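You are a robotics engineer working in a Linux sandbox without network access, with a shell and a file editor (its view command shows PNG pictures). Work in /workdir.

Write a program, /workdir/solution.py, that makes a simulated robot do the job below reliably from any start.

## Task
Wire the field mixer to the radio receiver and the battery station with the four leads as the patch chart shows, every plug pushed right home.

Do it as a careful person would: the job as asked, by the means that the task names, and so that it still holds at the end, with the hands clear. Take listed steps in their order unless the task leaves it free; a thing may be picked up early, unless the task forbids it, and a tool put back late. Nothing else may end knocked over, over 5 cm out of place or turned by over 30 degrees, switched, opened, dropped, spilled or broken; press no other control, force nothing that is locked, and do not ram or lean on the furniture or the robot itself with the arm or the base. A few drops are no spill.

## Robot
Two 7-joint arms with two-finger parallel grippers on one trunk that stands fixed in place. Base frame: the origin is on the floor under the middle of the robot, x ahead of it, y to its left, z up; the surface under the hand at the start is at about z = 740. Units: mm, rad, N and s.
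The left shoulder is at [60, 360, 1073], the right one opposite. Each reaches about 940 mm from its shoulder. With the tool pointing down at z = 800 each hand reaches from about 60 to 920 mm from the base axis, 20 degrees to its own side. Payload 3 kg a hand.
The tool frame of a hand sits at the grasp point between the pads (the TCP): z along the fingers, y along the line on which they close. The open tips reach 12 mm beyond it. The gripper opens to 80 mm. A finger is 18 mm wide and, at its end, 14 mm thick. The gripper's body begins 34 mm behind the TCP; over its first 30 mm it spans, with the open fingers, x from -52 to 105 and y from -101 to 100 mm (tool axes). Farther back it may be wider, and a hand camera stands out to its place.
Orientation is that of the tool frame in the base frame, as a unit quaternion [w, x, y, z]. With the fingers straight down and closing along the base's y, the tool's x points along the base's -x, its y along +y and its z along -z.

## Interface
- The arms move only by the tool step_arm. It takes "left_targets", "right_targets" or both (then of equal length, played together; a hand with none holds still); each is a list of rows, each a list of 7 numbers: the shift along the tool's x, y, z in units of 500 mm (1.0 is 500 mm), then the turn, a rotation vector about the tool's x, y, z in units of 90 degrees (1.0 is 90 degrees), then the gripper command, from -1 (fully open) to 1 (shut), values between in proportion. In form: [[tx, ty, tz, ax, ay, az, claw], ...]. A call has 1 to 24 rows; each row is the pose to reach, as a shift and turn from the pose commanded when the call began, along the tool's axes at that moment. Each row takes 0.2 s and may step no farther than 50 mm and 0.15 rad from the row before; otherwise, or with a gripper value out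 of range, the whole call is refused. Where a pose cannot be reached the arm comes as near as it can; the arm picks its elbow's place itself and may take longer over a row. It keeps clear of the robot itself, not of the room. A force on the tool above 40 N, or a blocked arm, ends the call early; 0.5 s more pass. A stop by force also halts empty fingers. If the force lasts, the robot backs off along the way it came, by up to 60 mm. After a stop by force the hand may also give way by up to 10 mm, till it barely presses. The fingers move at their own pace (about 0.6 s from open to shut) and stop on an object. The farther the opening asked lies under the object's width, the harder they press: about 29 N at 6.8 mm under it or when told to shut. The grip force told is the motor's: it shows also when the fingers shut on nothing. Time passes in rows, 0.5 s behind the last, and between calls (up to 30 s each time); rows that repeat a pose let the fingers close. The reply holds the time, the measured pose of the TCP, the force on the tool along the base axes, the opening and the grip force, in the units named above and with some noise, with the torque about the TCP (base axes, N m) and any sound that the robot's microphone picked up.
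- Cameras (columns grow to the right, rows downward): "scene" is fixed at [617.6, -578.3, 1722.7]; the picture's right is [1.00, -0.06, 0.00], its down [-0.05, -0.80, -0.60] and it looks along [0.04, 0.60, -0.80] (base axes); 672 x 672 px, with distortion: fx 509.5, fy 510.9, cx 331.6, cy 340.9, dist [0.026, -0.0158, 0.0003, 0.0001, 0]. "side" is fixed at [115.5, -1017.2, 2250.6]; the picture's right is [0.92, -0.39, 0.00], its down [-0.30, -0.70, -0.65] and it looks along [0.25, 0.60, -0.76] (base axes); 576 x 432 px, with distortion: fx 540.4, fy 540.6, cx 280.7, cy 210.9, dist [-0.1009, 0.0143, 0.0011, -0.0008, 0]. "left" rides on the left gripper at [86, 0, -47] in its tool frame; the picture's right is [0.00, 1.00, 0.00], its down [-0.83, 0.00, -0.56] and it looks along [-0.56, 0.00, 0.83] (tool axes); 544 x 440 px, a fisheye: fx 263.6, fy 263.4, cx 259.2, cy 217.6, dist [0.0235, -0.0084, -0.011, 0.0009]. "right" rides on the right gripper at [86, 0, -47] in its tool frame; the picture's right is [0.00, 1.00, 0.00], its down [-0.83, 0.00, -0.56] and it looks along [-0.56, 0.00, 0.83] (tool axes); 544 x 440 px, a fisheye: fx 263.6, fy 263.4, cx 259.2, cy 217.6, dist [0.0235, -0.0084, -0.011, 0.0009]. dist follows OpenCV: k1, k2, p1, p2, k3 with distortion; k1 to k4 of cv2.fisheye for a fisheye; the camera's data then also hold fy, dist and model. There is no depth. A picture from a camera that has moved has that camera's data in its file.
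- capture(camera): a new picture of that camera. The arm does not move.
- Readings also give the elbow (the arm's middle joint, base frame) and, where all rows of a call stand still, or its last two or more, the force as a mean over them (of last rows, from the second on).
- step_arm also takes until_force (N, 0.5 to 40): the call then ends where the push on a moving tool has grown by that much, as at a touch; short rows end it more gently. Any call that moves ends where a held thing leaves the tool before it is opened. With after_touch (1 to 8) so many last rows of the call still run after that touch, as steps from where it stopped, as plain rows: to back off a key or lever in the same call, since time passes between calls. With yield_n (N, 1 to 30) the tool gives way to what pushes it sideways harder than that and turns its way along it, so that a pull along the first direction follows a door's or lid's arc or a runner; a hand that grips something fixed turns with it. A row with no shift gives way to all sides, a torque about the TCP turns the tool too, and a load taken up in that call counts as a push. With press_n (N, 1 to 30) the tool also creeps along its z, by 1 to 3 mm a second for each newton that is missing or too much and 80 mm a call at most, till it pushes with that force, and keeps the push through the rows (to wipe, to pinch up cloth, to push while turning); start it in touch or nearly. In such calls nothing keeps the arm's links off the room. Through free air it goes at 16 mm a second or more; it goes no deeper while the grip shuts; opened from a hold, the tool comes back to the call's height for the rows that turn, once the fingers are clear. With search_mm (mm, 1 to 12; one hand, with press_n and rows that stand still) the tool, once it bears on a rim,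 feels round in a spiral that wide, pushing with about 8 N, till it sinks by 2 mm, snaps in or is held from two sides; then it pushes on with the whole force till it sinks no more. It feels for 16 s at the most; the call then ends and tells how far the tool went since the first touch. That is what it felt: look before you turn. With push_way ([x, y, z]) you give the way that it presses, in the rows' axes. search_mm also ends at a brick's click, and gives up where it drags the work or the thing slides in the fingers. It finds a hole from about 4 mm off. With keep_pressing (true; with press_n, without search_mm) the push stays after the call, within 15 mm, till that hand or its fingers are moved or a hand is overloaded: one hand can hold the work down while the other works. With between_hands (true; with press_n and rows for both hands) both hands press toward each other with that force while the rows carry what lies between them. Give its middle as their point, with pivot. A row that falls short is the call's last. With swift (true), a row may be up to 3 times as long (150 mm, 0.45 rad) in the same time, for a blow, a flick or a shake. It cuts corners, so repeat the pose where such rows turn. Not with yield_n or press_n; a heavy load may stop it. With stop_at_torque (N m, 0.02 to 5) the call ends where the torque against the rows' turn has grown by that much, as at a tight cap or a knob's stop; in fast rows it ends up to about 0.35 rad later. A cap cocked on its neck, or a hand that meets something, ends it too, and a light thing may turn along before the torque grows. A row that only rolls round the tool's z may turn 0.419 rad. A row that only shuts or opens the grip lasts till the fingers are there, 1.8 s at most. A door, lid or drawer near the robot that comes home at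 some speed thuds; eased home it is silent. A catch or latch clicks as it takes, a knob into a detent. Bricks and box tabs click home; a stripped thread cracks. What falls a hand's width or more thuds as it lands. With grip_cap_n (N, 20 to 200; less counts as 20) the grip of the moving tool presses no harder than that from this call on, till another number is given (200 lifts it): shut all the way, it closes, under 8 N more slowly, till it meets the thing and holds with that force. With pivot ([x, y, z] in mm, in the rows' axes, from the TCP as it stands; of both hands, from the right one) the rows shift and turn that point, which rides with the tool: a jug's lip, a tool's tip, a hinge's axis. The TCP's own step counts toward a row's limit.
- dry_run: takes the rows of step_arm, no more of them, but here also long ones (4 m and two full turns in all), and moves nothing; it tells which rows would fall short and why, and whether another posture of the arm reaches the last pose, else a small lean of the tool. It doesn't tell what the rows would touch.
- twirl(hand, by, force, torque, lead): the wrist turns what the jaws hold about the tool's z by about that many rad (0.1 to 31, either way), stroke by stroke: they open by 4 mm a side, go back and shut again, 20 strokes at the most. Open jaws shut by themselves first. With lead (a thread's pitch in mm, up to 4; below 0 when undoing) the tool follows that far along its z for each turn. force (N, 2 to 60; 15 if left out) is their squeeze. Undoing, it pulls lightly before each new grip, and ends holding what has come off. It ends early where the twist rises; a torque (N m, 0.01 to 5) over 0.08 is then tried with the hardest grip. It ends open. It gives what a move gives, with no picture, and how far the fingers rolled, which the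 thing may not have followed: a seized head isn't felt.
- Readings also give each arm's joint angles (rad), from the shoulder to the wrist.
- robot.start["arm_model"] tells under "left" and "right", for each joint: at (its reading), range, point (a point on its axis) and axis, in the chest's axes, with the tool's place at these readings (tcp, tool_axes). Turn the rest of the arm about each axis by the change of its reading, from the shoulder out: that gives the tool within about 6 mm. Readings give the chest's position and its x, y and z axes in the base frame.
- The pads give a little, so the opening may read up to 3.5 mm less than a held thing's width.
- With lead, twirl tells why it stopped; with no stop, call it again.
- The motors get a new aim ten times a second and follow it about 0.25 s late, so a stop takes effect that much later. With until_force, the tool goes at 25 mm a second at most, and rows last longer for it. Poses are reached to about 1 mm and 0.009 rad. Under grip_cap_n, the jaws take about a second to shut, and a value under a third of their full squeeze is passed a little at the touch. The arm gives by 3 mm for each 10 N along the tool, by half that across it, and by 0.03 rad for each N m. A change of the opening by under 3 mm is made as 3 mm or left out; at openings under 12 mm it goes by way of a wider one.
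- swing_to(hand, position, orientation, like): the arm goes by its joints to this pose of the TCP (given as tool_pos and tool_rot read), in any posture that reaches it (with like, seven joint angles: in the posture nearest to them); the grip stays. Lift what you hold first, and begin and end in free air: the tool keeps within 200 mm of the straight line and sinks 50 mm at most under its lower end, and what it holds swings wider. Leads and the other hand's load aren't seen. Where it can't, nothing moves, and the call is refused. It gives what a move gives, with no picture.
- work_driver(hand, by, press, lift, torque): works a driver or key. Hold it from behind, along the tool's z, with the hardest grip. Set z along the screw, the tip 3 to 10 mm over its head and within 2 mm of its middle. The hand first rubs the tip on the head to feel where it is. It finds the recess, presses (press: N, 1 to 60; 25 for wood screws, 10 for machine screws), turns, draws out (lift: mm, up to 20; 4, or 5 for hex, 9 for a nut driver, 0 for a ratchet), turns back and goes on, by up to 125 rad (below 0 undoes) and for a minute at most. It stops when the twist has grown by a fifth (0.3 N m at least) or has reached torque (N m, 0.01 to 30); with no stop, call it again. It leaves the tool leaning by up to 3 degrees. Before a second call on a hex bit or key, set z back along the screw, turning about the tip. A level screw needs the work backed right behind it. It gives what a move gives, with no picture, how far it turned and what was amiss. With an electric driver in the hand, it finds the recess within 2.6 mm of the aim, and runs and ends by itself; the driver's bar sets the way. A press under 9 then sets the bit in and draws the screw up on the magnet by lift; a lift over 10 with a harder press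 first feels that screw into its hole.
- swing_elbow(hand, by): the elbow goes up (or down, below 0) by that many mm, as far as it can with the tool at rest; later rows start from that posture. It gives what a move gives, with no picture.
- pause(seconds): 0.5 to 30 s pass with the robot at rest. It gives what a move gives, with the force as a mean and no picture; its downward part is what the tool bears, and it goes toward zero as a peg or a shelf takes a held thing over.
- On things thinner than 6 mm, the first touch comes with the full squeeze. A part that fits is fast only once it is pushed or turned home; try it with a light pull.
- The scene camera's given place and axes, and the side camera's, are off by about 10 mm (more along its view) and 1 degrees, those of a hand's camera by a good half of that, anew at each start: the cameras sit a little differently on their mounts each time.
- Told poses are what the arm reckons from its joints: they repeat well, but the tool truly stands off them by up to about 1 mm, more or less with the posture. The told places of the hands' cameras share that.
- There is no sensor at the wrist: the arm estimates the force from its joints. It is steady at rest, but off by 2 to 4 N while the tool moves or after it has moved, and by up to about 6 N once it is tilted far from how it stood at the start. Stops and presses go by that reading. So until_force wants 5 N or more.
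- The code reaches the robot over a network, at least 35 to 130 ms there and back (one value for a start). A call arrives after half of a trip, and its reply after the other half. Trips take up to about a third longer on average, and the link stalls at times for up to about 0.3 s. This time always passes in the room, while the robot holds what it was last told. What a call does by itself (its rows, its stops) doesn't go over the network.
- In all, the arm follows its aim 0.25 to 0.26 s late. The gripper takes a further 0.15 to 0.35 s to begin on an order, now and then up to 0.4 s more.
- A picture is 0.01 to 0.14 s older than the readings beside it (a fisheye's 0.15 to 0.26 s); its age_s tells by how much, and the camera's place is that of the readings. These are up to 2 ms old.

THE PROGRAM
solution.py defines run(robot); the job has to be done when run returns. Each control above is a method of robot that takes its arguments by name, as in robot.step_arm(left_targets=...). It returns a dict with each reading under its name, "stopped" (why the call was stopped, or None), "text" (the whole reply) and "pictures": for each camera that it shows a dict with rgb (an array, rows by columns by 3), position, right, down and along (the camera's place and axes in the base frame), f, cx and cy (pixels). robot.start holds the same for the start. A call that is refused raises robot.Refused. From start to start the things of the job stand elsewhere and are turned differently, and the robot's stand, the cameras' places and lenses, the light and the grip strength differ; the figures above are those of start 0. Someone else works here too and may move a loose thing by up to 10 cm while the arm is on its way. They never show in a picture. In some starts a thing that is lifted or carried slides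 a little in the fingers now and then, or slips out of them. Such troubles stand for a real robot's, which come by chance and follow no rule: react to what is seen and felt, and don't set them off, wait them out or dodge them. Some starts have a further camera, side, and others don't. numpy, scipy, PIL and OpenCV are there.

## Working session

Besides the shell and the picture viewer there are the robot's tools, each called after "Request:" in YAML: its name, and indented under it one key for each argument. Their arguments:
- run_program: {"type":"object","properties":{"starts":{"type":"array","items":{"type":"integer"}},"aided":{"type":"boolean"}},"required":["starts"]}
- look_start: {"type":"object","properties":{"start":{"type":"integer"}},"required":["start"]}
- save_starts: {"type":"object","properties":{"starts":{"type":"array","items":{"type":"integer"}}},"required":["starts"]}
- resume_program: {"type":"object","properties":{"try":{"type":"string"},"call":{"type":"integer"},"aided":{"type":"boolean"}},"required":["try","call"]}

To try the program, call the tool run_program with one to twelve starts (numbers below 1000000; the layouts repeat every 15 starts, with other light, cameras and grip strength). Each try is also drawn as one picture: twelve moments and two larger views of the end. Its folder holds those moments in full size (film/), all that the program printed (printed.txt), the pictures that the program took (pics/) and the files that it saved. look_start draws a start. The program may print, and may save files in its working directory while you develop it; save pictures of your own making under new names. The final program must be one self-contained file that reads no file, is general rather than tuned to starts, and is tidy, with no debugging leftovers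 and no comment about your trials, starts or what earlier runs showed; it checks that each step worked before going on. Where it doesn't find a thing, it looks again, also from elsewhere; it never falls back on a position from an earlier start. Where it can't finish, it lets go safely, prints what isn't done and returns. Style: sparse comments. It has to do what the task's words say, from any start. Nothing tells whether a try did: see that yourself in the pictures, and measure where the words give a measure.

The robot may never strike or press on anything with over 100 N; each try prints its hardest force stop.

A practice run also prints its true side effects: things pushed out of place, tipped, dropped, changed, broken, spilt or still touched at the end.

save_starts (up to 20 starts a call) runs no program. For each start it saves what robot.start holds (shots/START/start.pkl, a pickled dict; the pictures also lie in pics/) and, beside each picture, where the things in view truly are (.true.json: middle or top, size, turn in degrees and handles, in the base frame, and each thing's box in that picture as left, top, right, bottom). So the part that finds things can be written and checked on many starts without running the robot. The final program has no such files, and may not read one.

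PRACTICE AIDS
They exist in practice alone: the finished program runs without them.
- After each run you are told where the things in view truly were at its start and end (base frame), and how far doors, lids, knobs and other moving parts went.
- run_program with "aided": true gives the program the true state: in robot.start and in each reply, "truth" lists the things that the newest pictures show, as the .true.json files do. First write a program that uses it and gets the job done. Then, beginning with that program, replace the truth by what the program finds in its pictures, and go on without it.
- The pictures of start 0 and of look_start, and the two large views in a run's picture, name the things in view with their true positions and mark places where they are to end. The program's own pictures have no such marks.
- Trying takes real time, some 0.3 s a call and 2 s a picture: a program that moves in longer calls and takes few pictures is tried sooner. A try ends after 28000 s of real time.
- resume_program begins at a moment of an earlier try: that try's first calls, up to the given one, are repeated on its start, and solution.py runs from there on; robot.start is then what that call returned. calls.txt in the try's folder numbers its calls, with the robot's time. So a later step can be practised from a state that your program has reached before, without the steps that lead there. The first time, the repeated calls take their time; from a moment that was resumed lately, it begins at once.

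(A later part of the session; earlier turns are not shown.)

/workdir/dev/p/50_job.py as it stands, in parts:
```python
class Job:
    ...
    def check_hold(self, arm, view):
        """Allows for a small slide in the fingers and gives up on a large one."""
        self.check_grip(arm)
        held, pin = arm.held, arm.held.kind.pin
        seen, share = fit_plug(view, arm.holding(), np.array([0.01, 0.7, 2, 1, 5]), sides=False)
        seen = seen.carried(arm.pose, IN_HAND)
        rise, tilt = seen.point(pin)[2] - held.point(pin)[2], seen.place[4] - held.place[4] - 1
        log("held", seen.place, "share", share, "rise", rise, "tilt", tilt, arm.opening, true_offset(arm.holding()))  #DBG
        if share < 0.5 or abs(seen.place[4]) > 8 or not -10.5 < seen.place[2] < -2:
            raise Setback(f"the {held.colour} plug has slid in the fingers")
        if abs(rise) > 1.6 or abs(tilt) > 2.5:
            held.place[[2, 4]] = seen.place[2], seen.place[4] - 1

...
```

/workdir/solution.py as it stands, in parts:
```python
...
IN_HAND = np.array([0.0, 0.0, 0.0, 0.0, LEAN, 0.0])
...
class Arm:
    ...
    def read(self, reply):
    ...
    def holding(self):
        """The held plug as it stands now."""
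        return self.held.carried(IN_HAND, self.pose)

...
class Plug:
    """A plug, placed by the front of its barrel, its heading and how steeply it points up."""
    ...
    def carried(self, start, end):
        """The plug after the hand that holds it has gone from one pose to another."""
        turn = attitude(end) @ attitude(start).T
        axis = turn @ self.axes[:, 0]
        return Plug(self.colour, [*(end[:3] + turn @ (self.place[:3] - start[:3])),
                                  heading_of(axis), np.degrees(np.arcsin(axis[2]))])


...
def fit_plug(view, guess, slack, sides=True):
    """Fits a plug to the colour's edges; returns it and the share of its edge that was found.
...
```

```bash
cd /workdir/dev; python - <<'EOF'
s=open('p/50_job.py').read()
s=s.replace('''        seen, share = fit_plug(view, arm.holding(), np.array([0.01, 0.7, 2, 1, 5]), sides=False)
        seen = seen.carried(arm.pose, IN_HAND)
''','''        seen, share = None, -1
        for up, pitch in itertools.product((0, 4, -4, 8), (0, 10, -10, 20)):
            guess = Plug(held.colour, held.place + [0, 0, up, 0, pitch]).carried(IN_HAND, arm.pose)
            plug, found = fit_plug(view, guess, np.array([0.01, 0.7, 2, 1, 5]), sides=False)
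            if found > share + 0.15:
                seen, share = plug.carried(arm.pose, IN_HAND), found
''').replace("if share < 0.5 or abs(seen","if share < 0.55 or abs(seen")
open('p/50_job.py','w').write(s)
EOF
python build.py debug; python -m pyflakes ../solution.py 2>/dev/null | head
```

```text
(no output)
```

Request:
run_program:
  starts: [31,33]
  aided: true

```text
start 31: the program ran to its end; ended at 4111 s after 1874 calls; force stops 3, the hardest at 40 N; side effects: none; picture: runs/014_start31/film.png
truly, at the start (base frame, mm): red lead middle [669.0, 849.0, 743.0]; red plug middle [667.0, 717.0, 747.0], turned 4.0 degrees; red plug middle [708.0, 722.0, 747.0], turned 8.0 degrees; blue lead middle [572.0, 807.0, 743.0]; blue plug middle [581.0, 667.0, 747.0], turned 4.0 degrees; blue plug middle [628.0, 695.0, 747.0], turned 7.0 degrees; yellow lead middle [882.0, -381.0, 743.0]; yellow plug middle [896.0, -257.0, 746.0], turned 165.0 degrees; yellow plug middle [936.0, -268.0, 746.0], turned 165.0 degrees; white lead middle [790.0, -412.0, 743.0]; white plug middle [724.0, -308.0, 746.0], turned -157.0 degrees; white plug middle [763.0, -292.0, 746.0], turned -157.0 degrees
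truly, at the end (base frame, mm): red lead middle [647.0, 469.0, 757.0]; red plug middle [789.0, 523.0, 790.0], turned 62.0 degrees; red plug middle [514.0, 331.0, 747.0], turned 160.0 degrees; blue lead middle [669.0, 355.0, 768.0]; blue plug middle [761.0, 457.0, 791.0], turned 62.0 degrees; blue plug middle [776.0, 221.0, 791.0], turned 89.0 degrees; yellow lead middle [651.0, 84.0, 775.0]; yellow plug middle [756.0, -2.0, 791.0], turned 82.0 degrees; yellow plug middle [766.0, 141.0, 791.0], turned 90.0 degrees; white lead middle [653.0, 25.0, 781.0]; white plug middle [746.0, -70.0, 791.0], turned -98.0 degrees; white plug middle [765.0, 101.0, 791.0], turned 90.0 degrees
Setback: the white plug has slid in the fingers.
Setback: the white plug is not in the fingers.
Setback: the white plug is not in the fingers.
Setback: the white plug is not in the fingers.
Setback: the white plug has slid in the fingers.
Setback: the white plug has slid in the fingers.
Setback: the white plug has slid in the fingers.
Setback: the white plug has slid in the fingers.
Setback: the white plug has slid in the fingers.
Setback: the white plug has slid in the fingers.
Setback: the white plug has slid in the fingers.
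Setback: the white plug has slid in the fingers.
Setback: the white plug has slid in the fingers.
Setback: the white plug has slid in the fingers.
Setback: the white plug has slid in the fingers.
Setback: the receiver is not in sight.
Setback: the receiver is not in sight.
Setback: the receiver is not in sight.
Setback: the receiver is not in sight.
Setback: the receiver is not in sight.
Setback: the receiver is not in sight.
Setback: the receiver is not in sight.
Setback: the receiver is not in sight.
Setback: the receiver is not in sight.
Setback: the receiver is not in sight.
Setback: the receiver is not in sight.
Setback: the receiver is not in sight.
Setback: the receiver is not in sight.
Setback: the receiver is not in sight.
Setback: the receiver is not in sight.
Setback: the receiver is not in sight.
Setback: the receiver is not in sight.
Setback: the receiver is not in sight.
Setback: the receiver is not in sight.
Setback: the receiver is not in sight.
Setback: the receiver is not in sight.
Setback: the receiver is not in sight.
Not done: the red plug is not home in the receiver's socket A.
Not done: the red plug is not home in the mixer's socket IN 1.

start 33: the program crashed; ended at 7 s after 4 calls; force stops 0; side effects: none; picture: runs/014_start33/film.png
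truly, at the start (base frame, mm): red lead middle [637.0, 915.0, 743.0]; red plug middle [624.0, 783.0, 747.0], turned 2.0 degrees; red plug middle [666.0, 786.0, 747.0], turned 2.0 degrees; blue lead middle [489.0, 828.0, 743.0]; blue plug middle [428.0, 710.0, 747.0], turned -20.0 degrees; blue plug middle [468.0, 697.0, 747.0], turned -20.0 degrees; yellow lead middle [786.0, -275.0, 745.0]; yellow plug middle [836.0, -161.0, 746.0], turned 146.0 degrees; yellow plug middle [870.0, -185.0, 746.0], turned 147.0 degrees; white lead middle [776.0, -301.0, 744.0]; white plug middle [690.0, -211.0, 746.0], turned -147.0 degrees; white plug middle [728.0, -189.0, 746.0], turned -55.0 degrees; battery station middle [754.0, 33.0, 797.0], turned -91.0 degrees; work board middle [673.0, 284.0, 745.0], turned -91.0 degrees; radio receiver middle [762.0, 538.0, 826.0], turned -91.0 degrees; field mixer middle [758.0, 283.0, 793.0], turned -91.0 degrees
truly, at the end (base frame, mm): red lead middle [637.0, 915.0, 743.0]; red plug middle [624.0, 783.0, 747.0], turned 2.0 degrees; red plug middle [666.0, 786.0, 747.0], turned 2.0 degrees; blue lead middle [489.0, 828.0, 743.0]; blue plug middle [428.0, 710.0, 747.0], turned -20.0 degrees; blue plug middle [468.0, 697.0, 747.0], turned -20.0 degrees; yellow lead middle [786.0, -275.0, 745.0]; yellow plug middle [836.0, -161.0, 746.0], turned 146.0 degrees; yellow plug middle [870.0, -185.0, 746.0], turned 147.0 degrees; white lead middle [776.0, -301.0, 744.0]; white plug middle [690.0, -211.0, 746.0], turned -147.0 degrees; white plug middle [728.0, -189.0, 746.0], turned -55.0 degrees; work board middle [673.0, 284.0, 745.0], turned -91.0 degrees; field mixer middle [758.0, 283.0, 793.0], turned -91.0 degrees; battery station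 middle [754.0, 33.0, 797.0], turned -91.0 degrees; radio receiver middle [762.0, 538.0, 826.0], turned -91.0 degrees
Setback: the station is not in sight.
Traceback (most recent call last):
  File "solution.py", line 1039, in attempt
    step(*arguments)
    ~~~~^^^^^^^^^^^^
  File "solution.py", line 696, in survey
    spots = self.devices[name].match(spots, 130)
  File "solution.py", line 386, in match
    raise Setback(f"the {self.name} is not in sight")
<run_path>.Setback: the station is not in sight

During handling of the above exception, another exception occurred:

Traceback (most recent call last):
  File "solution.py", line 1064, in run
    job.attempt(job.survey)
    ~~~~~~~~~~~^^^^^^^^^^^^
  File "solution.py", line 1045, in attempt
    self.recover(end)
    ~~~~~~~~~~~~^^^^^
  File "solution.py", line 1031, in recover
    if arm.held or arm.pose[2] < self.table + 110:
                                 ^^^^^^^^^^
  File "solution.py", line 634, in table
    return self.board.place[2] - SOCKET_HEIGHT
           ^^^^^^^^^^^^^^^^
AttributeError: 'NoneType' object has no attribute 'place'
```

```bash
cd /workdir; ls runs | tail -3; grep '^#' runs/014_start31/dbg.txt | grep -v '^# pic\|^# push' | cut -c1-175 | head -120
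```

```text
013_start19
014_start31
014_start33
# ===== survey [] call 0
# cal left [36, 11] [-0.57  5.09 -2.44] [ 0.36 -0.15 -0.19] [738.81 206.42 790.64  -2.83 751.23 465.74 790.77  -2.91] 0.13 0.41
# cal right [15, 27] [ 1.14 -1.23 -5.89] [-0.46 -0.23  0.01] [727.07 -42.05 791.28  -3.12 739.15 207.25 792.3   -3.11] 0.13 0.79
# ===== advance ['white', ('station', 'DC')] call 41
# plugs white [(array([ 720., -292.,  746.,  112.]), 0.97), (array([ 760., -275.,  746.,  110.]), 0.97)]
# plugs white [(array([ 755., -275.,  746.,  112.]), 1.0), (array([ 716., -291.,  746.,  112.]), 1.0)]
# closer [ 716.64 -293.15  745.64  113.06    0.  ] 0.88 False [(array([-1.54, -0.96,  0.36]), 90)]
# touch 2.33 stopped in row 6 (right hand): the force on the tool changed by as muc
# held0 [21.14  0.   -6.94  0.    0.  ] 10.60 119.73
# held [20.78  0.85 -3.45 -0.54 12.68] share 0.50 rise 5.68 tilt 11.68 10.60 [(array([-1.28, -0.31, -2.27]), 91)]
# SETBACK the white plug has slid in the fingers
# touch 2.33 stopped in row 5 (right hand): the force on the tool changed by as muc
# ===== advance ['white', ('station', 'DC')] call 62
# plugs white [(array([502., -28., 746.,   0.]), 1.03), (array([ 543., -192.,  746.,  -26.]), 0.96)]
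# plugs white [(array([ 544., -193.,  746.,  -26.]), 0.96)]
# closer [ 542.76 -191.08  745.64  -24.07    0.  ] 0.91 False [(array([-0.55, -1.38,  0.36]), 90)]
# touch 11.63 stopped in row 5 (right hand): the force on the tool changed by as muc
# held0 [22.32  0.   -9.24  0.    0.  ] 0.00 311.58
# SETBACK the white plug is not in the fingers
# ===== advance ['white', ('station', 'DC')] call 73
# plugs white [(array([503., -26., 746.,   4.]), 1.02), (array([ 542., -191.,  746.,  -26.]), 0.99)]
# plugs white [(array([ 543., -192.,  746.,  -26.]), 0.97)]
# closer [ 541.58 -190.67  745.64  -24.94    0.  ] 0.85 False [(array([-0.61, -1.01,  0.36]), 90)]
# touch 11.73 stopped in row 5 (right hand): the force on the tool changed by as muc
# held0 [22.79  0.   -9.54  0.    0.  ] 0.00 311.97
# SETBACK the white plug is not in the fingers
# ===== advance ['white', ('station', 'DC')] call 84
# plugs white [(array([504., -26., 746.,   4.]), 1.02), (array([ 541., -189.,  746.,  -24.]), 0.99)]
# plugs white [(array([ 542., -191.,  746.,  -24.]), 0.96)]
# closer [ 540.49 -190.1   745.64  -23.69    0.  ] 0.88 False [(array([-1.23, -1.56,  0.36]), 90)]
# touch 11.23 stopped in row 5 (right hand): the force on the tool changed by as muc
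# held0 [22.45  0.   -9.64  0.    0.  ] 0.00 313.41
# SETBACK the white plug is not in the fingers
# ===== advance ['white', ('station', 'DC')] call 95
# plugs white [(array([503., -25., 746.,   6.]), 1.02), (array([ 541., -189.,  746.,  -24.]), 0.99)]
# plugs white [(array([ 542., -190.,  746.,  -24.]), 0.96)]
# closer [ 540.1  -189.79  745.64  -23.96    0.  ] 0.94 False [(array([-0.74, -1.75,  0.36]), 90)]
# touch 2.33 stopped in row 4 (right hand): the force on the tool changed by as muc
# held0 [21.91  0.   -7.64  0.    0.  ] 10.60 313.48
# held [21.9   0.96 -8.9  -0.41  2.12] share 0.88 rise -0.90 tilt 1.12 10.60 [(array([-0.34,  0.57, -2.06]), 90)]
# laid [([508.0, 139.0, 746.0], 90), ([564.0, -21.0, 883.0], 102)] [ 539.92  132.39 1239.64]
# held [21.9   0.77 -9.1  -0.54  1.91] share 0.69 rise -1.13 tilt 0.91 10.60 [(array([-0.63,  0.13, -1.44]), 102)]
# dev [728.01 -42.26 791.28  -3.58] 2 [[726.9, -43.4, -3.0]]
# held [21.89  1.06 -8.86 -0.18  2.31] share 0.88 rise -0.82 tilt 1.31 10.60 [(array([-0.59,  0.12, -2.66]), 90)]
# hole [726.49 -77.44 791.9 ] [-0.   -0.07  0.62] [728.55 -42.43 791.28  -3.36]
# gap white -9.80 share 0.38 true [11.3]
# dev [732.94 -44.93 791.28  -1.09] 2 [[730.8, -47.0, 0.0]]
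# gap white -8.26 share 0.29 true [11.3]
# dev [732.89 -45.09 791.28  -1.01] 2 [[730.8, -47.0, 0.0]]
# ===== advance ['white', ('station', 'DC')] call 157
# plugs white [(array([522., 148., 746.,  70.]), 1.01), (array([726., -82., 757., -12.]), 0.81)]
# plugs white [(array([521., 149., 746.,  70.]), 1.0)]
# closer [520.14 147.48 745.64  70.07   0.  ] 0.82 False [(array([-2.25, -0.78,  0.36]), 90)]
# touch 3.03 stopped in row 4 (right hand): the force on the tool changed by as muc
# held0 [21.95  0.   -7.54  0.    0.  ] 10.60 153.46
# held [21.6   0.59 -4.07 -0.65 12.48] share 0.44 rise 5.62 tilt 11.48 10.60 [(array([-1.93,  0.65, -2.89]), 90)]
# SETBACK the white plug has slid in the fingers
# touch 2.73 stopped in row 3 (right hand): the force on the tool changed by as muc
# ===== advance ['white', ('station', 'DC')] call 177
# plugs white [(array([497.,  -5., 746.,  24.]), 1.03)]
# plugs white [(array([498.,  -5., 746.,  24.]), 0.99)]
# closer [495.51  -5.66 745.64  24.97   0.  ] 0.91 False [(array([-1.67, -1.44,  0.36]), 90)]
# touch 2.33 stopped in row 5 (right hand): the force on the tool changed by as muc
# held0 [21.69  0.   -8.54  0.    0.  ] 10.30 275.12
# held [21.41  0.62 -5.31 -0.73 11.07] share 0.56 rise 5.14 tilt 10.07 10.30 [(array([-0.71,  0.48, -1.47]), 90)]
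# SETBACK the white plug has slid in the fingers
# touch 3.43 stopped in row 4 (right hand): the force on the tool changed by as muc
# ===== advance ['white', ('station', 'DC')] call 197
# plugs white [(array([498., -10., 746.,  12.]), 1.03), (array([712., -76., 757.,  -4.]), 0.92)]
# plugs white [(array([500., -12., 746.,  10.]), 0.98)]
# closer [497.87 -10.85 745.64  11.56   0.  ] 0.79 False [(array([-0.6 , -2.07,  0.36]), 90)]
# touch 2.33 stopped in row 5 (right hand): the force on the tool changed by as muc
# held0 [22.33  0.   -7.24  0.    0.  ] 10.60 272.77
# held [22.24  0.22  1.99 -0.97  6.28] share 0.69 rise 10.32 tilt 5.28 10.60 [(array([-1.07, -0.  , -1.71]), 90)]
# SETBACK the white plug has slid in the fingers
# touch 2.33 stopped in row 3 (right hand): the force on the tool changed by as muc
# ===== advance ['white', ('station', 'DC')] call 217
# plugs white [(array([500., -10., 746.,   8.]), 1.03), (array([709., -76., 757.,  -2.]), 0.92)]
# plugs white [(array([501., -12., 746.,   8.]), 0.98)]
# closer [499.35 -11.59 745.64   7.45   0.  ] 0.85 False [(array([-0.67, -1.39,  0.36]), 90)]
# touch 2.33 stopped in row 6 (right hand): the force on the tool changed by as muc
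# held0 [22.26  0.   -8.24  0.    0.  ] 10.60 270.52
# held [21.7   0.97 -2.34 -0.1  15.65] share 0.56 rise 8.59 tilt 14.65 10.60 [(array([-0.56,  0.51, -1.98]), 90)]
# SETBACK the white plug has slid in the fingers
# touch 2.93 stopped in row 5 (right hand): the force on the tool changed by as muc
# ===== advance ['white', ('station', 'DC')] call 236
# plugs white [(array([498., -16., 746.,   4.]), 1.03), (array([707., -76., 757.,   0.]), 0.9)]
# plugs white [(array([500., -16., 746.,   4.]), 0.97)]
# closer [498.38 -16.38 745.64   4.36   0.  ] 0.85 False [(array([-0.54, -1.44,  0.36]), 90)]
# touch 2.23 stopped in row 5 (right hand): the force on the tool changed by as muc
# held0 [21.73  0.   -8.24  0.    0.  ] 10.30 272.89
# held [22.03  0.51  0.46 -0.15  5.14] share 0.69 rise 9.60 tilt 4.14 10.30 [(array([-1.37,  0.64, -2.27]), 89)]
# SETBACK the white plug has slid in the fingers
# touch 3.03 stopped in row 4 (right hand): the force on the tool changed by as muc
# ===== advance ['yellow', ('station', 'TC')] call 256
# plugs yellow [(array([ 905., -242.,  746.,   70.]), 0.95), (array([ 942., -254.,  746.,   76.]), 0.9)]
# rake [ 917.86 -253.49  754.32  187.1   -25.      0.  ] 1.74 -45.61
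# touch 3.58 stopped in row 5 (right hand): the force on the tool passed its limit 
# ===== advance ['yellow', ('station', 'TC')] call 265
# plugs yellow [(array([ 819., -243.,  746.,  104.]), 0.94), (array([ 943., -256.,  746.,   76.]), 0.85)]
# plugs yellow [(array([ 814., -242.,  746.,  106.]), 1.0), (array([ 945., -255.,  746.,   70.]), 1.0)]
# closer [ 815.98 -243.54  745.64  104.19    0.  ] 0.94 False [(array([-1.04, -0.59,  0.36]), 90)]
# touch 3.33 stopped in row 5 (right hand): the force on the tool changed by as muc
# held0 [21.27  0.   -7.34  0.    0.  ] 10.60 26.27
# held [21.26  1.   -9.52 -0.28  1.84] share 0.94 rise -1.73 tilt 0.84 10.60 [(array([-1.25,  0.39, -3.66]), 90)]
# laid [([571.0, -43.0, 884.0], 102), ([455.0, 145.0, 746.0], 90)] [ 514.49  166.24 1239.64]
# held [ 21.28   1.35 -10.15   0.4    0.29] share 0.81 rise -0.77 tilt -1.54 10.60 [(array([-1.31,  0.5 , -0.16]), 102)]
# dev [732.35 -45.31 791.28  -1.3 ] 2 [[730.8, -47.0, 0.0]]
# held [21.27  0.99 -9.58 -0.14  1.68] share 1.00 rise 0.14 tilt -0.15 10.60 [(array([-1.9 , -0.07, -0.95]), 89)]
# hole [733.86 -10.61 791.75] [-0.   -0.12  0.46] [732.8  -45.48 791.29  -1.74]
# gap yellow 6.04 share 0.88 true [6.9]
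# dev [735.52 -42.86 791.29  -2.31] 2 [[733.8, -44.3, -2.0]]
# ===== advance ['yellow', ('station', 'TC')] call 327
# gap yellow 5.85 share 0.94 true [7.0]
# dev [735.54 -43.04 791.29  -2.4 ] 2 [[733.8, -44.3, -2.0]]
# gap yellow 1.92 share 0.91 true [3.6]
# dev [736.03 -42.55 791.28  -2.58] 2 [[733.8, -43.3, -2.0]]
# ===== advance ['yellow', ('station', 'TC')] call 341
# gap yellow 1.81 share 0.88 true [3.6]
# dev [736.04 -42.65 791.28  -2.55] 2 [[733.8, -43.3, -2.0]]
```

```bash
cd /workdir; grep -n -B4 -A3 '^# touch' runs/014_start31/dbg.txt | cut -c1-150 | sed -n '1,9p;19,27p' ; grep -B3 -A2 '^# touch' runs/011_start19/dbg.txt | cut -c1-120 | head -6;  grep '^#' runs/014_start31/dbg.txt | grep -v '^# pic\|^# push\|^# plugs\|^# held0\|^# closer' | cut -c1-135 | awk '/call 341/{f=1} f' | head -150
```

```text
54-# closer [ 716.64 -293.15  745.64  113.06    0.  ] 0.88 False [(array([-1.54, -0.96,  0.36]), 90)]
55-t 69.6 r [ 725.8  -314.    774.    112.97    8.01   -0.06] e[ 0.54 -0.6  -0.77] F[1.4 0.8 0.6] op 26.0 
56-t 71.2 r [ 725.6  -313.    756.9   112.97    8.01   -0.06] e[0.34 0.4  1.13] F[0.9 0.9 1.3] op 26.0 
57-t 73.0 r [ 725.5  -313.3   755.1   112.97    8.01   -0.06] e[ 0.06 -0.11  6.42] F[0.5 0.4 1.5] op 26.0 ['stopped in row 6 (right hand): the force o
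58:# touch 2.33 stopped in row 6 (right hand): the force on the tool changed by as muc
59-t 73.8 r [ 725.6  -313.2   755.1   112.97    8.01   -0.06] e[ 0.1  0.1 -0.6] F[0.5 0.6 1.4] op 26.0 
60-t 75.1 r [ 724.7  -312.7   754.9   112.97    8.01   -0.06] e[-0.8  0.6 -0.8] F[0.9 0.1 0.9] op 10.6 
61-# held0 [21.14  0.   -6.94  0.    0.  ] 10.60 119.73
--
83-# plugs white [(array([ 544., -193.,  746.,  -26.]), 0.96)]
84-# closer [ 542.76 -191.08  745.64  -24.07    0.  ] 0.91 False [(array([-0.55, -1.38,  0.36]), 90)]
85-t 102.5 r [ 522.7  -181.5   774.8   -24.07    8.18    0.1 ] e[0.03 0.61 0.03] F[ 1.6 -1.8 -0.7] op 26.0 
86-t 104.0 r [ 522.7  -182.    764.4   -24.07    8.18    0.1 ] e[ 0.01 -0.19 -0.89] F[ 1.6 -1.2 -1.1] op 26.0 ['stopped in row 5 (right hand): the for
87:# touch 11.63 stopped in row 5 (right hand): the force on the tool changed by as muc
88-t 104.8 r [ 522.8  -181.9   764.4   -24.07    8.18    0.1 ] e[ 0.1  0.1 -0.6] F[ 1.6 -1.2 -0.8] op 26.0 
89-t 106.0 r [ 522.6  -181.5   766.5   -24.07    8.07    0.08] e[-0.1  0.5  1.5] F[1.1 0.  3.4] op 0.0 
90-# held0 [22.32  0.   -9.24  0.    0.  ] 0.00 311.58
--
t 69.1 r [ 641.2  -293.2   775.     92.28    8.03   -0.08] e[ 0.13  0.01 -0.04] F[0.5 1.6 0.7] op 26.0 
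t 70.0 r [ 641.4  -293.3   758.9    92.27    7.95    0.  ] e[ 0.33 -0.09 -0.14] F[ 0.3  1.  -0.2] op 26.0 
t 72.0 r [ 640.5  -293.3   753.8    92.43    8.03    0.07] e[-0.74 -0.04 -0.17] F[-0.9  0.6 -1.1] op 26.0 ['stopped in r
# touch 0.76 stopped in row 7 (right hand): the force on the tool changed by as much as was asked; the commanded pose no
t 72.8 r [ 640.5  -293.1   753.8    92.43    8.12    0.15] e[ 0.   0.2 -0.6] F[-0.8  1.  -1.5] op 26.0 
t 74.1 r [ 640.5  -293.1   753.8    92.43    8.12    0.15] e[ 0.   0.2 -0.6] F[-0.4 -0.2 -1.2] op 10.6 
# ===== advance ['yellow', ('station', 'TC')] call 341
# gap yellow 1.81 share 0.88 true [3.6]
# dev [736.04 -42.65 791.28  -2.55] 2 [[733.8, -43.3, -2.0]]
# gap yellow 0.94 share 0.88 true [2.3]
# dev [738.58 -35.42 791.29  -6.05] 2 [[736.0, -36.7, -5.0]]
# ===== advance ['yellow', ('mixer', 'TC')] call 365
# touch 2.93 stopped in row 6 (right hand): the force on the tool changed by as muc
# held [ 22.38   1.14 -10.1    0.05   1.21] share 0.94 rise -2.27 tilt 0.21 10.60 [(array([-1.15,  0.93, -2.08]), 90)]
# touch 3.53 stopped in row 2 (right hand): the force on the tool changed by as muc
# ===== advance ['yellow', ('mixer', 'TC')] call 381
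# touch 0.23 stopped in row 8 (left hand): the force on the tool changed by as much
# held [21.83  0.49 -5.55  0.16  1.99] share 0.88 rise 2.38 tilt 0.99 10.60 [(array([ 2.5 , -0.52,  1.06]), 92)]
# held [21.84  0.85 -5.6   0.75  2.09] share 0.88 rise 0.21 tilt 0.10 10.60 [(array([ 1.92, -0.18, -0.44]), 104)]
# dev [741.99 207.54 790.64  -2.69] 6 [[742.8, 207.5, -3.0]]
# held [21.83  0.43 -5.2  -0.14  1.88] share 0.94 rise 0.56 tilt -0.11 10.60 [(array([ 2.29, -0.19, -0.28]), 91)]
# hole [739.1  147.86 790.59] [ 0.01  0.13 -0.06] [741.8  207.67 790.64  -2.58]
# gap yellow 8.13 share 0.91 true [6.9]
# dev [744.28 206.88 790.64  -2.25] 6 [[744.7, 206.7, -2.0]]
# ===== advance ['yellow', ('mixer', 'TC')] call 441
# gap yellow 7.88 share 0.82 true [6.9]
# dev [744.22 206.74 790.64  -2.26] 6 [[744.7, 206.7, -2.0]]
# gap yellow 8.24 share 0.91 true [5.9]
# dev [745.88 206.46 790.63  -1.94] 6 [[746.7, 205.7, -2.0]]
# ===== advance ['yellow', ('mixer', 'TC')] call 485
# gap yellow 7.81 share 0.88 true [6.1]
# dev [746.14 206.24 790.63  -1.93] 6 [[746.7, 205.7, -2.0]]
# gap yellow 7.96 share 0.97 true [6.2]
# dev [747.97 206.03 790.62  -1.68] 6 [[748.7, 206.7, -2.0]]
# ===== advance ['yellow', ('mixer', 'TC')] call 527
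# gap yellow 8.03 share 0.94 true [6.4]
# dev [748.17 206.3  790.62  -1.67] 6 [[748.7, 206.7, -2.0]]
# gap yellow 8.34 share 0.91 true [6.6]
# dev [750.11 205.74 790.62  -1.41] 6 [[750.7, 205.8, -1.0]]
# ===== advance ['yellow', ('mixer', 'TC')] call 572
# gap yellow 7.85 share 0.91 true [6.6]
# dev [750.06 205.94 790.61  -1.43] 6 [[750.7, 205.8, -1.0]]
# gap yellow 7.96 share 1.00 true [6.8]
# dev [752.07 205.44 790.61  -1.16] 6 [[752.7, 204.8, -1.0]]
# ===== advance ['blue', ('receiver', 'B')] call 617
# touch 0.33 stopped in row 8 (left hand): the force on the tool changed by as much
# held [22.36  0.53 -6.71  0.33  0.18] share 0.75 rise -0.38 tilt -0.82 12.40 [(array([-0.81,  0.3 ,  0.  ]), 90)]
# laid [([599.0, 474.0, 888.0], 102), ([488.0, 244.0, 747.0], 90)] [ 545.26  240.63 1239.64]
# held [22.36  0.18 -6.53 -0.49  0.85] share 0.81 rise 0.16 tilt -0.15 12.40 [(array([0.06, 0.24, 0.1 ]), 102)]
# dev [760.45 466.39 790.77  -2.64] 2 [[762.8, 461.6, -2.0]]
# held [22.35  0.49 -6.14 -0.07  1.65] share 0.94 rise 0.96 tilt 0.65 12.40 [(array([-0.28,  0.53, -0.41]), 90)]
# hole [758.89 431.78 790.75] [ 0.01  0.13 -0.02] [760.49 466.61 790.77  -2.62]
# gap blue 1.53 share 0.94 true [1.0]
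# dev [761.98 469.28 790.77  -3.25] 2 [[763.9, 463.5, -3.0]]
# ===== advance ['blue', ('mixer', 'IN 3')] call 680
# touch 0.33 stopped in row 8 (left hand): the force on the tool changed by as much
# held [21.57  0.35 -7.37 -0.22  0.32] share 0.75 rise -0.56 tilt -0.68 12.40 [(array([0.03, 0.38, 0.03]), 90)]
# held [21.57  0.02 -7.05 -0.77  0.55] share 0.75 rise -0.12 tilt -0.45 12.40 [(array([ 0.58,  0.63, -0.22]), 102)]
# dev [752.73 205.74 790.6   -1.16] 6 [[753.7, 205.8, -1.0]]
# held [21.56  0.41 -6.42 -0.27  2.01] share 1.00 rise 1.27 tilt 1.01 12.40 [(array([0.21, 0.42, 0.39]), 91)]
# hole [753.26 225.84 790.64] [0.   0.05 0.04] [752.87 205.8  790.6   -1.1 ]
# gap blue 0.24 share 0.94 true [-0.1]
# dev [753.54 206.44 790.59  -1.16] 6 [[754.7, 205.8, -1.0]]
# ===== advance ['red', ('receiver', 'A')] call 725
# touch 0.33 stopped in row 8 (left hand): the force on the tool changed by as much
# held [22.29  0.48 -6.27  0.22  0.85] share 0.94 rise 0.21 tilt -0.15 12.40 [(array([-0.48,  0.2 , -0.32]), 90)]
# laid [([611.0, 479.0, 889.0], 102), ([481.0, 332.0, 748.0], 83)] [ 548.92  314.6  1239.64]
# held [22.29  0.39 -6.27 -0.32  1.  ] share 1.00 rise 0.29 tilt 0.00 12.40 [(array([ 0.12,  0.63, -0.04]), 102)]
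# dev [761.99 469.44 790.77  -3.41] 2 [[764.9, 464.5, -3.0]]
# held [22.28  0.21 -5.96 -0.57  1.66] share 1.00 rise 0.95 tilt 0.66 12.40 [(array([ 0.1 ,  0.48, -0.01]), 90)]
# hole [763.8  504.38 790.6 ] [-0.   -0.   -0.17] [761.78 469.44 790.77  -3.31]
# gap red 11.75 share 0.94 true [10.9]
# dev [767.67 473.82 790.77  -5.39] 2 [[769.1, 468.9, -6.0]]
# ===== advance ['red', ('receiver', 'A')] call 788
# gap red 10.37 share 0.94 true [11.2]
# dev [767.8  473.53 790.76  -5.67] 2 [[769.1, 468.9, -6.0]]
# gap red 11.97 share 1.00 true [11.7]
# dev [774.   477.56 790.76  -7.75] 2 [[775.3, 472.6, -8.0]]
# ===== advance ['red', ('receiver', 'A')] call 831
# gap red 11.99 share 0.97 true [11.8]
# dev [773.92 477.7  790.76  -8.02] 2 [[775.3, 472.6, -8.0]]
# gap red 12.87 share 0.91 true [12.4]
# dev [779.82 484.14 790.76 -10.79] 2 [[780.8, 478.8, -12.0]]
# ===== advance ['red', ('receiver', 'A')] call 880
# gap red 12.96 share 0.97 true [12.6]
# dev [779.69 483.91 790.76 -11.4 ] 2 [[780.8, 478.8, -12.0]]
# gap red 10.56 share 0.91 true [10.2]
# dev [786.01 486.69 790.75 -13.52] 2 [[787.2, 481.4, -14.0]]
# ===== advance ['red', ('receiver', 'A')] call 927
# gap red 11.63 share 0.94 true [10.4]
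# dev [786.13 486.6  790.75 -13.8 ] 2 [[787.2, 481.4, -14.0]]
# gap red 12.09 share 1.00 true [11.1]
# dev [792.56 489.16 790.75 -15.84] 2 [[793.9, 483.8, -17.0]]
# ===== advance ['red', ('receiver', 'A')] call 980
# gap red 12.16 share 0.97 true [11.7]
# dev [792.93 489.32 790.75 -16.18] 2 [[793.9, 483.8, -17.0]]
# gap red 11.79 share 0.94 true [10.4]
# dev [800.18 492.76 790.75 -18.76] 2 [[800.6, 487.1, -20.0]]
# ===== advance ['red', ('receiver', 'A')] call 1024
# gap red 12.22 share 0.94 true [10.7]
# dev [800.12 492.66 790.75 -19.31] 2 [[800.6, 487.1, -20.0]]
# wide search receiver 0 2
# gap red 13.14 share 0.97 true [11.8]
# dev [808.18 497.8  790.74 -22.99] 2 [[807.6, 492.4, -23.0]]
# ===== advance ['red', ('receiver', 'A')] call 1076
# gap red 13.21 share 0.97 true [12.1]
# dev [808.49 497.65 790.74 -22.92] 2 [[807.6, 492.4, -23.0]]
# gap red 13.35 share 0.91 true [10.8]
# dev [818.75 500.16 790.74 -25.48] 2 [[817.6, 494.7, -26.0]]
# ===== advance ['red', ('receiver', 'A')] call 1120
# gap red 12.93 share 0.97 true [10.6]
# dev [818.3  500.56 790.74 -26.  ] 2 [[817.6, 494.7, -26.0]]
# gap red 10.88 share 1.00 true [9.9]
# dev [829.02 503.16 790.74 -29.03] 2 [[828.1, 497.6, -30.0]]
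# ===== advance ['red', ('receiver', 'A')] call 1160
# gap red 12.78 share 0.91 true [10.7]
# dev [829.42 502.76 790.74 -29.56] 2 [[828.1, 497.6, -30.0]]
# gap red 11.08 share 0.91 true [9.6]
# dev [838.22 502.39 790.74 -31.62] 2 [[837.0, 497.0, -32.0]]
# ===== inspect_all [] call 1201
# gap red 12.42 share 0.94 true [9.5]
# gap blue 1.43 share 0.91 true [0.3]
# dev [837.92 502.37 790.74 -32.23] 2 [[837.0, 497.0, -32.0]]
# gap red -3.10 share 0.21 true []
# gap blue 0.84 share 0.91 true [-0.7]
# dev [766.47 205.4  790.59  -2.37] 6 [[767.7, 204.7, -2.0]]
# gap red -3.70 share 0.18 true []
# gap blue 0.34 share 0.82 true [-0.5]
# dev [766.65 205.25 790.58  -2.4 ] 6 [[767.7, 204.7, -2.0]]
# gap yellow 7.88 share 0.91 true [6.9]
# gap white -8.23 share 0.26 true []
# dev [766.53 205.09 790.58  -2.47] 6 [[767.7, 204.7, -2.0]]
# gap yellow 7.84 share 0.91 true [6.9]
# gap white -7.63 share 0.29 true []
# dev [766.53 205.46 790.58  -2.48] 6 [[767.7, 204.7, -2.0]]
# gap yellow 0.37 share 0.85 true [2.8]
# gap white -10.02 share 0.35 true []
# dev [756.45 -35.96 791.29  -7.17] 2 [[754.2, -37.0, -7.0]]
# gap yellow 0.92 share 0.91 true [2.7]
# gap white -7.19 share 0.32 true []
# dev [756.12 -35.94 791.29  -7.49] 2 [[754.2, -37.0, -7.0]]
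# ===== advance ['white', ('station', 'DC')] call 1222
# touch 2.63 stopped in row 4 (right hand): the force on the tool changed by as muc
# held [21.82  0.57 -6.02 -0.68  7.32] share 0.50 rise 2.79 tilt 6.32 10.60 [(array([-1.16,  0.51, -1.56]), 90)]
# SETBACK the white plug has slid in the fingers
# touch 2.43 stopped in row 5 (right hand): the force on the tool changed by as muc
# ===== advance ['white', ('station', 'DC')] call 1242
# touch 2.63 stopped in row 3 (right hand): the force on the tool changed by as muc
# held [21.19  0.46  5.76 -0.68 13.41] share 0.62 rise 15.91 tilt 12.41 10.60 [(array([-0.75,  0.32, -1.53]), 91)]
# SETBACK the white plug has slid in the fingers
# touch 3.13 stopped in row 4 (right hand): the force on the tool changed by as muc
# ===== advance ['white', ('station', 'DC')] call 1262
# touch 2.43 stopped in row 6 (right hand): the force on the tool changed by as muc
# held [22.04  0.15 -8.07 -0.86  4.01] share 0.88 rise -0.03 tilt 3.01 10.60 [(array([-1.21,  0.07, -1.38]), 90)]
# laid [([593.0, -26.0, 884.0], 102), ([489.0, 83.0, 746.0], 89)] [ 540.3   140.03 1239.64]
# held [22.43  0.77 -8.97 -0.45  1.64] share 0.69 rise -1.14 tilt -2.37 10.60 [(array([-1.58,  1.04,  0.05]), 102)]
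```

```bash
cd /workdir; awk '/call 365/{f=0} /call 381/{f=1} /call 485/{f=0} f' runs/014_start31/dbg.txt | grep -A200 '^# hole' | grep '^t' | cut -c1-105 | head -34; echo RED;  awk '/call 725/{f=1} /call 788/{f=0} f' runs/014_start31/dbg.txt | grep -A200 '^# hole' | grep '^t\|^# hole' | cut -c1-105 | head -40
```

```text
t 727.3 l [692.5  150.5  796.5   -2.19   6.76   0.13] e[ 1.09  0.49 -0.01] F[ 0.7  1.1 -0.3] op 10.6 ['st
t 728.7 l [699.7  149.5  797.2   -2.64   7.23  -0.06] e[-0.7  -0.1   0.69] F[ 1.4  1.2 -0.7] op 10.6 ['st
t 731.7 l [702.9  149.3  796.    -2.74   6.89  -0.18] e[ 0.18 -0.2  -0.51] F[ 0.4  3.  -1.3] op 10.6 ['st
t 734.7 l [705.5  149.1  796.    -2.85   6.89  -0.29] e[-0.39 -0.26 -0.51] F[-1.6  0.3 -1.5] op 10.6 ['st
t 737.6 l [708.1  149.   795.8   -2.85   6.89  -0.4 ] e[-0.4  -0.24 -0.71] F[-0.9  0.9  1. ] op 10.6 ['st
t 740.6 l [709.3  148.9  795.5   -2.86   6.89  -0.17] e[-1.79 -0.01 -0.63] F[-4.   2.6  1.4] op 10.6 ['st
t 743.6 l [710.2  148.5  795.3   -2.62   6.77  -0.3 ] e[-2.08 -0.25 -0.49] F[-8.6  2.7  2.7] op 10.6 ['st
t 746.7 l [710.9  148.4  795.1   -2.63   6.77  -0.19] e[-2.28 -0.1  -0.4 ] F[-8.7  3.2  3.3] op 10.6 ['st
t 749.8 l [711.4  148.3  795.    -2.51   6.66  -0.2 ] e[-2.48 -0.05 -0.25] F[-7.   2.   1.5] op 10.6 ['st
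t 752.7 l [712.   148.4  795.    -2.51   6.54  -0.32] e[-2.36  0.16 -0.06] F[-8.   1.2  1.4] op 10.6 ['st
t 755.7 l [712.5  148.4  794.7   -2.5    6.78  -0.43] e[-2.45  0.17 -0.24] F[-7.2  3.5  2.2] op 10.6 ['st
t 758.7 l [712.8  148.4  794.6   -2.51   6.54  -0.32] e[-2.67  0.18 -0.18] F[-7.1  2.2  3. ] op 10.6 ['st
t 761.6 l [713.2  148.3  794.4   -2.38   6.66  -0.55] e[-2.67  0.08 -0.2 ] F[-8.4  2.7  2.8] op 10.6 ['st
t 764.6 l [713.5  148.2  794.5   -2.64   6.77  -0.07] e[-2.77  0.02  0.07] F[-7.   2.2  0.8] op 10.6 ['st
t 767.6 l [713.9  148.2  794.6   -2.62   6.55  -0.42] e[-2.77  0.11  0.18] F[-9.7  2.3  3.6] op 10.6 ['st
t 770.6 l [714.5  147.9  794.4   -2.64   6.65   0.04] e[-2.56 -0.13 -0.02] F[-6.3  1.6  1.8] op 10.6 ['st
t 773.6 l [714.8  147.7  794.4   -2.42   6.53   0.14] e[-2.66 -0.18  0.06] F[-10.9   4.    2. ] op 10.6 [
t 776.5 l [715.4  148.1  794.2   -2.62   6.66  -0.31] e[-2.46  0.35 -0.08] F[-11.2   4.3   2.8] op 10.6 [
t 779.5 l [715.7  148.1  794.1   -2.75   6.65  -0.07] e[-2.65  0.28 -0.07] F[-9.9  5.2  3.3] op 10.6 ['st
t 782.5 l [716.   147.9  794.1   -2.5    6.66  -0.43] e[-2.75  0.06  0.03] F[-10.2   4.2   5.2] op 10.6 [
t 785.5 l [716.4  147.9  794.1   -2.62   6.43  -0.43] e[-2.75  0.13  0.08] F[-9.9  3.4  2.8] op 10.6 ['st
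t 788.4 l [716.8  148.2  793.9   -2.74   6.43  -0.31] e[-2.75  0.48 -0.05] F[-11.5   3.2   2.4] op 10.6 [
t 791.4 l [717.2  148.1  793.8   -2.62   6.54  -0.31] e[-2.76  0.27 -0.01] F[-12.1   2.5   2.2] op 10.6 [
t 794.4 l [717.5  147.8  793.7   -2.52   6.65  -0.08] e[-2.86 -0.05 -0.02] F[-10.6   2.8   4.6] op 10.6 [
t 797.5 l [717.9  147.9  793.7   -2.75   6.65  -0.07] e[-2.85  0.15  0.06] F[-11.4   3.7   4.4] op 10.6 [
t 800.5 l [718.3  147.6  793.8   -2.51   6.66  -0.31] e[-2.85 -0.1   0.2 ] F[-11.    2.7   4.2] op 10.6 [
t 803.5 l [718.8  147.7  793.8   -2.62   6.55  -0.42] e[-2.74  0.14  0.17] F[-10.2   4.    4.6] op 10.6 [
t 806.5 l [719.1  147.6  793.9   -2.17   6.66  -0.22] e[-2.84  0.09  0.27] F[-10.6   3.6   4.6] op 10.6 [
t 809.5 l [719.5  147.6  793.8   -2.4    6.89  -0.2 ] e[-2.84  0.06  0.1 ] F[-9.1  2.2  2.5] op 10.6 ['st
t 812.4 l [720.   147.9  793.8   -2.74   6.54  -0.19] e[-2.74  0.4   0.08] F[-11.8   4.    3.3] op 10.6 [
t 815.4 l [720.3  147.9  793.8   -2.74   6.66  -0.3 ] e[-2.85  0.32  0.13] F[-11.2   2.6   5. ] op 10.6 [
t 818.4 l [720.8  147.4  794.    -2.51   6.43  -0.32] e[-2.75 -0.2   0.33] F[-12.2   2.1   5. ] op 10.6 [
t 821.4 l [721.2  147.3  793.9   -2.18   6.65  -0.1 ] e[-2.74 -0.11  0.18] F[-10.4   3.7   3.9] op 10.6 [
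t 824.4 l [721.5  147.6  793.9   -2.75   6.65  -0.07] e[-2.84  0.25  0.16] F[-11.8   3.9   5.4] op 10.6 [
RED
# hole [763.8  504.38 790.6 ] [-0.   -0.   -0.17] [761.78 469.44 790.77  -3.31]
t 1598.7 l [699.9  508.5  796.4   -3.43   7.92  -0.22] e[ 0.28  0.41 -0.23] F[0.7 0.7 1.4] op 12.4 ['stop
t 1600.0 l [708.7  507.5  797.3   -3.43   7.92  -0.22] e[ 0.1  -0.07  0.67] F[ 1.3  0.6 -0.6] op 12.4 ['s
t 1603.2 l [712.   507.3  796.1   -3.02   7.79   0.44] e[ 0.31 -0.09 -0.53] F[2.8 2.1 0.7] op 12.4 ['stop
t 1606.1 l [715.2  507.2  796.3   -3.1    7.92  -0.02] e[ 0.22 -0.   -0.33] F[ 1.9  1.6 -0.2] op 12.4 ['s
t 1609.1 l [718.   506.9  795.7   -2.88   8.14   0.09] e[-0.19 -0.12 -0.93] F[1.5 0.9 0.8] op 12.4 ['stop
t 1612.2 l [720.7  506.9  795.6   -3.24   7.91   0.34] e[-0.32  0.02 -0.6 ] F[2.6 1.2 1.5] op 12.4 ['stop
t 1615.2 l [722.5  507.2  795.4   -3.45   7.69   0.12] e[-1.19  0.43 -0.48] F[-3.8  1.3 -0.2] op 12.4 ['s
t 1618.3 l [723.7  506.8  795.2   -3.22   7.91   0.11] e[-1.75 -0.03 -0.38] F[-3.8  3.5 -0.6] op 12.4 ['s
t 1621.3 l [725.   507.2  795.    -3.35   7.68   0.22] e[-1.69  0.48 -0.37] F[-6.9  1.9  2.3] op 12.4 ['s
t 1624.2 l [725.9  507.2  794.9   -3.01   7.8    0.32] e[-2.05  0.35 -0.22] F[-5.2  0.6 -0.4] op 12.4 ['s
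t 1627.2 l [726.8  507.7  794.7   -2.99   7.8    0.09] e[-2.07  0.7  -0.27] F[-5.9  1.2  1.1] op 12.4 ['s
t 1630.2 l [727.8  508.   794.6   -3.21   7.58  -0.13] e[-1.96  0.7  -0.2 ] F[-5.3  3.5  2.8] op 12.4 ['s
t 1633.3 l [728.8  508.1  794.9   -3.12   7.57   0.21] e[-1.93  0.55  0.28] F[-7.6  2.8  3. ] op 12.4 ['s
t 1636.3 l [729.5  508.2  794.7   -3.22   7.69   0.1 ] e[-2.24  0.44  0.03] F[-5.8  1.8  2.9] op 12.4 ['s
t 1639.2 l [730.7  508.2  795.1   -3.22   7.46   0.1 ] e[-1.75  0.3   0.47] F[-5.7  0.9  0.7] op 12.4 ['s
t 1642.2 l [732.4  508.7  795.1   -3.22   7.91   0.11] e[-1.23  0.74  0.34] F[-5.9  1.7  3. ] op 12.7 ['s
t 1645.2 l [734.1  508.3  795.5   -3.33   7.92   0.  ] e[-1.27  0.08  0.59] F[-3.9  1.3  2. ] op 12.7 ['s
t 1648.3 l [736.   508.2  795.8   -3.35   7.8    0.23] e[-1.09  0.08  0.61] F[-5.4  1.4  2.2] op 12.7 ['s
t 1651.3 l [736.8  508.2  796.    -3.11   7.8    0.1 ] e[-2.17  0.17  0.54] F[-6.   1.   2.2] op 12.7 ['s
t 1654.3 l [737.4  508.4  795.9   -3.34   7.69   0.11] e[-2.38  0.35  0.21] F[-7.5  1.8  1.8] op 12.7 ['s
t 1657.3 l [738.4  508.5  796.    -3.35   7.57   0.22] e[-1.96  0.37  0.27] F[-6.5  2.   2.3] op 12.7 ['s
t 1660.3 l [739.   508.4  796.1   -3.46   7.8    0.12] e[-2.34  0.19  0.32] F[-9.3 -1.6  2.5] op 12.7 ['s
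t 1663.3 l [739.8  508.7  796.4   -3.35   7.68   0.22] e[-2.17  0.52  0.5 ] F[-6.2  4.3  0.6] op 12.7 ['s
t 1666.3 l [740.6  508.8  796.3   -3.22   7.69  -0.01] e[-2.15  0.46  0.21] F[-7.7  3.3  2.5] op 12.7 ['s
t 1669.5 l [741.3  509.1  796.3   -3.46   7.8    0.24] e[-2.25  0.62  0.17] F[-10.8   0.8   1.8] op 12.7 
t 1672.5 l [741.9  509.2  796.5   -3.47   7.56   0.34] e[-2.36  0.53  0.32] F[-7.4  1.5  2. ] op 12.7 ['s
t 1675.5 l [742.6  509.2  796.4   -3.45   7.8    0.01] e[-2.24  0.37  0.15] F[-7.   3.4  0.2] op 12.7 ['s
t 1678.4 l [743.1  509.3  796.4   -3.45   7.8    0.01] e[-2.47  0.42  0.11] F[-4.9  2.1  0.9] op 12.7 ['s
t 1681.4 l [743.6  509.2  796.4   -3.58   7.91   0.25] e[-2.46  0.24  0.09] F[-4.6  5.7  0.7] op 12.7 ['s
t 1684.4 l [744.1  509.3  796.4   -3.45   7.69   0.  ] e[-2.48  0.35  0.06] F[-7.5  1.7  1.4] op 12.7 ['s
t 1687.4 l [744.5  509.3  796.4   -3.47   7.79   0.35] e[-2.55  0.3   0.09] F[-5.7  0.1 -0.3] op 12.7 ['s
t 1690.4 l [745.3  509.3  796.5   -3.46   7.8    0.24] e[-2.17  0.25  0.19] F[-6.7  0.  -0.2] op 12.7 ['s
t 1693.3 l [745.8  509.3  796.3   -3.35   7.68   0.22] e[-2.47  0.25 -0.07] F[-5.2  0.6  1.1] op 12.7 ['s
t 1696.5 l [746.3  509.4  796.3   -3.35   7.57   0.22] e[-2.46  0.31  0.03] F[-7.5  3.3  2.1] op 12.7 ['s
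t 1699.5 l [746.8  509.4  796.2   -3.45   7.92   0.01] e[-2.44  0.24 -0.  ] F[-8.6  1.   4.6] op 12.7 ['s
t 1702.5 l [747.4  509.6  796.3   -3.56   7.69   0.01] e[-2.38  0.45  0.11] F[-6.9  2.6  2.8] op 12.7 ['s
t 1705.5 l [748.   509.5  796.4   -3.34   7.69   0.11] e[-2.35  0.28  0.22] F[-7.4  2.1  3.9] op 12.7 ['s
t 1706.4 l [748.   509.5  796.4   -3.34   7.8    0.11] e[0.34 0.12 0.22] F[0.6 2.8 3.3] op 12.7 ['stops s
t 1707.4 l [747.8  509.8  795.3   -3.24   8.02   0.34] e[ 0.14  0.42 -0.88] F[1.7 1.8 1.3] op 23.7 ['stop
```

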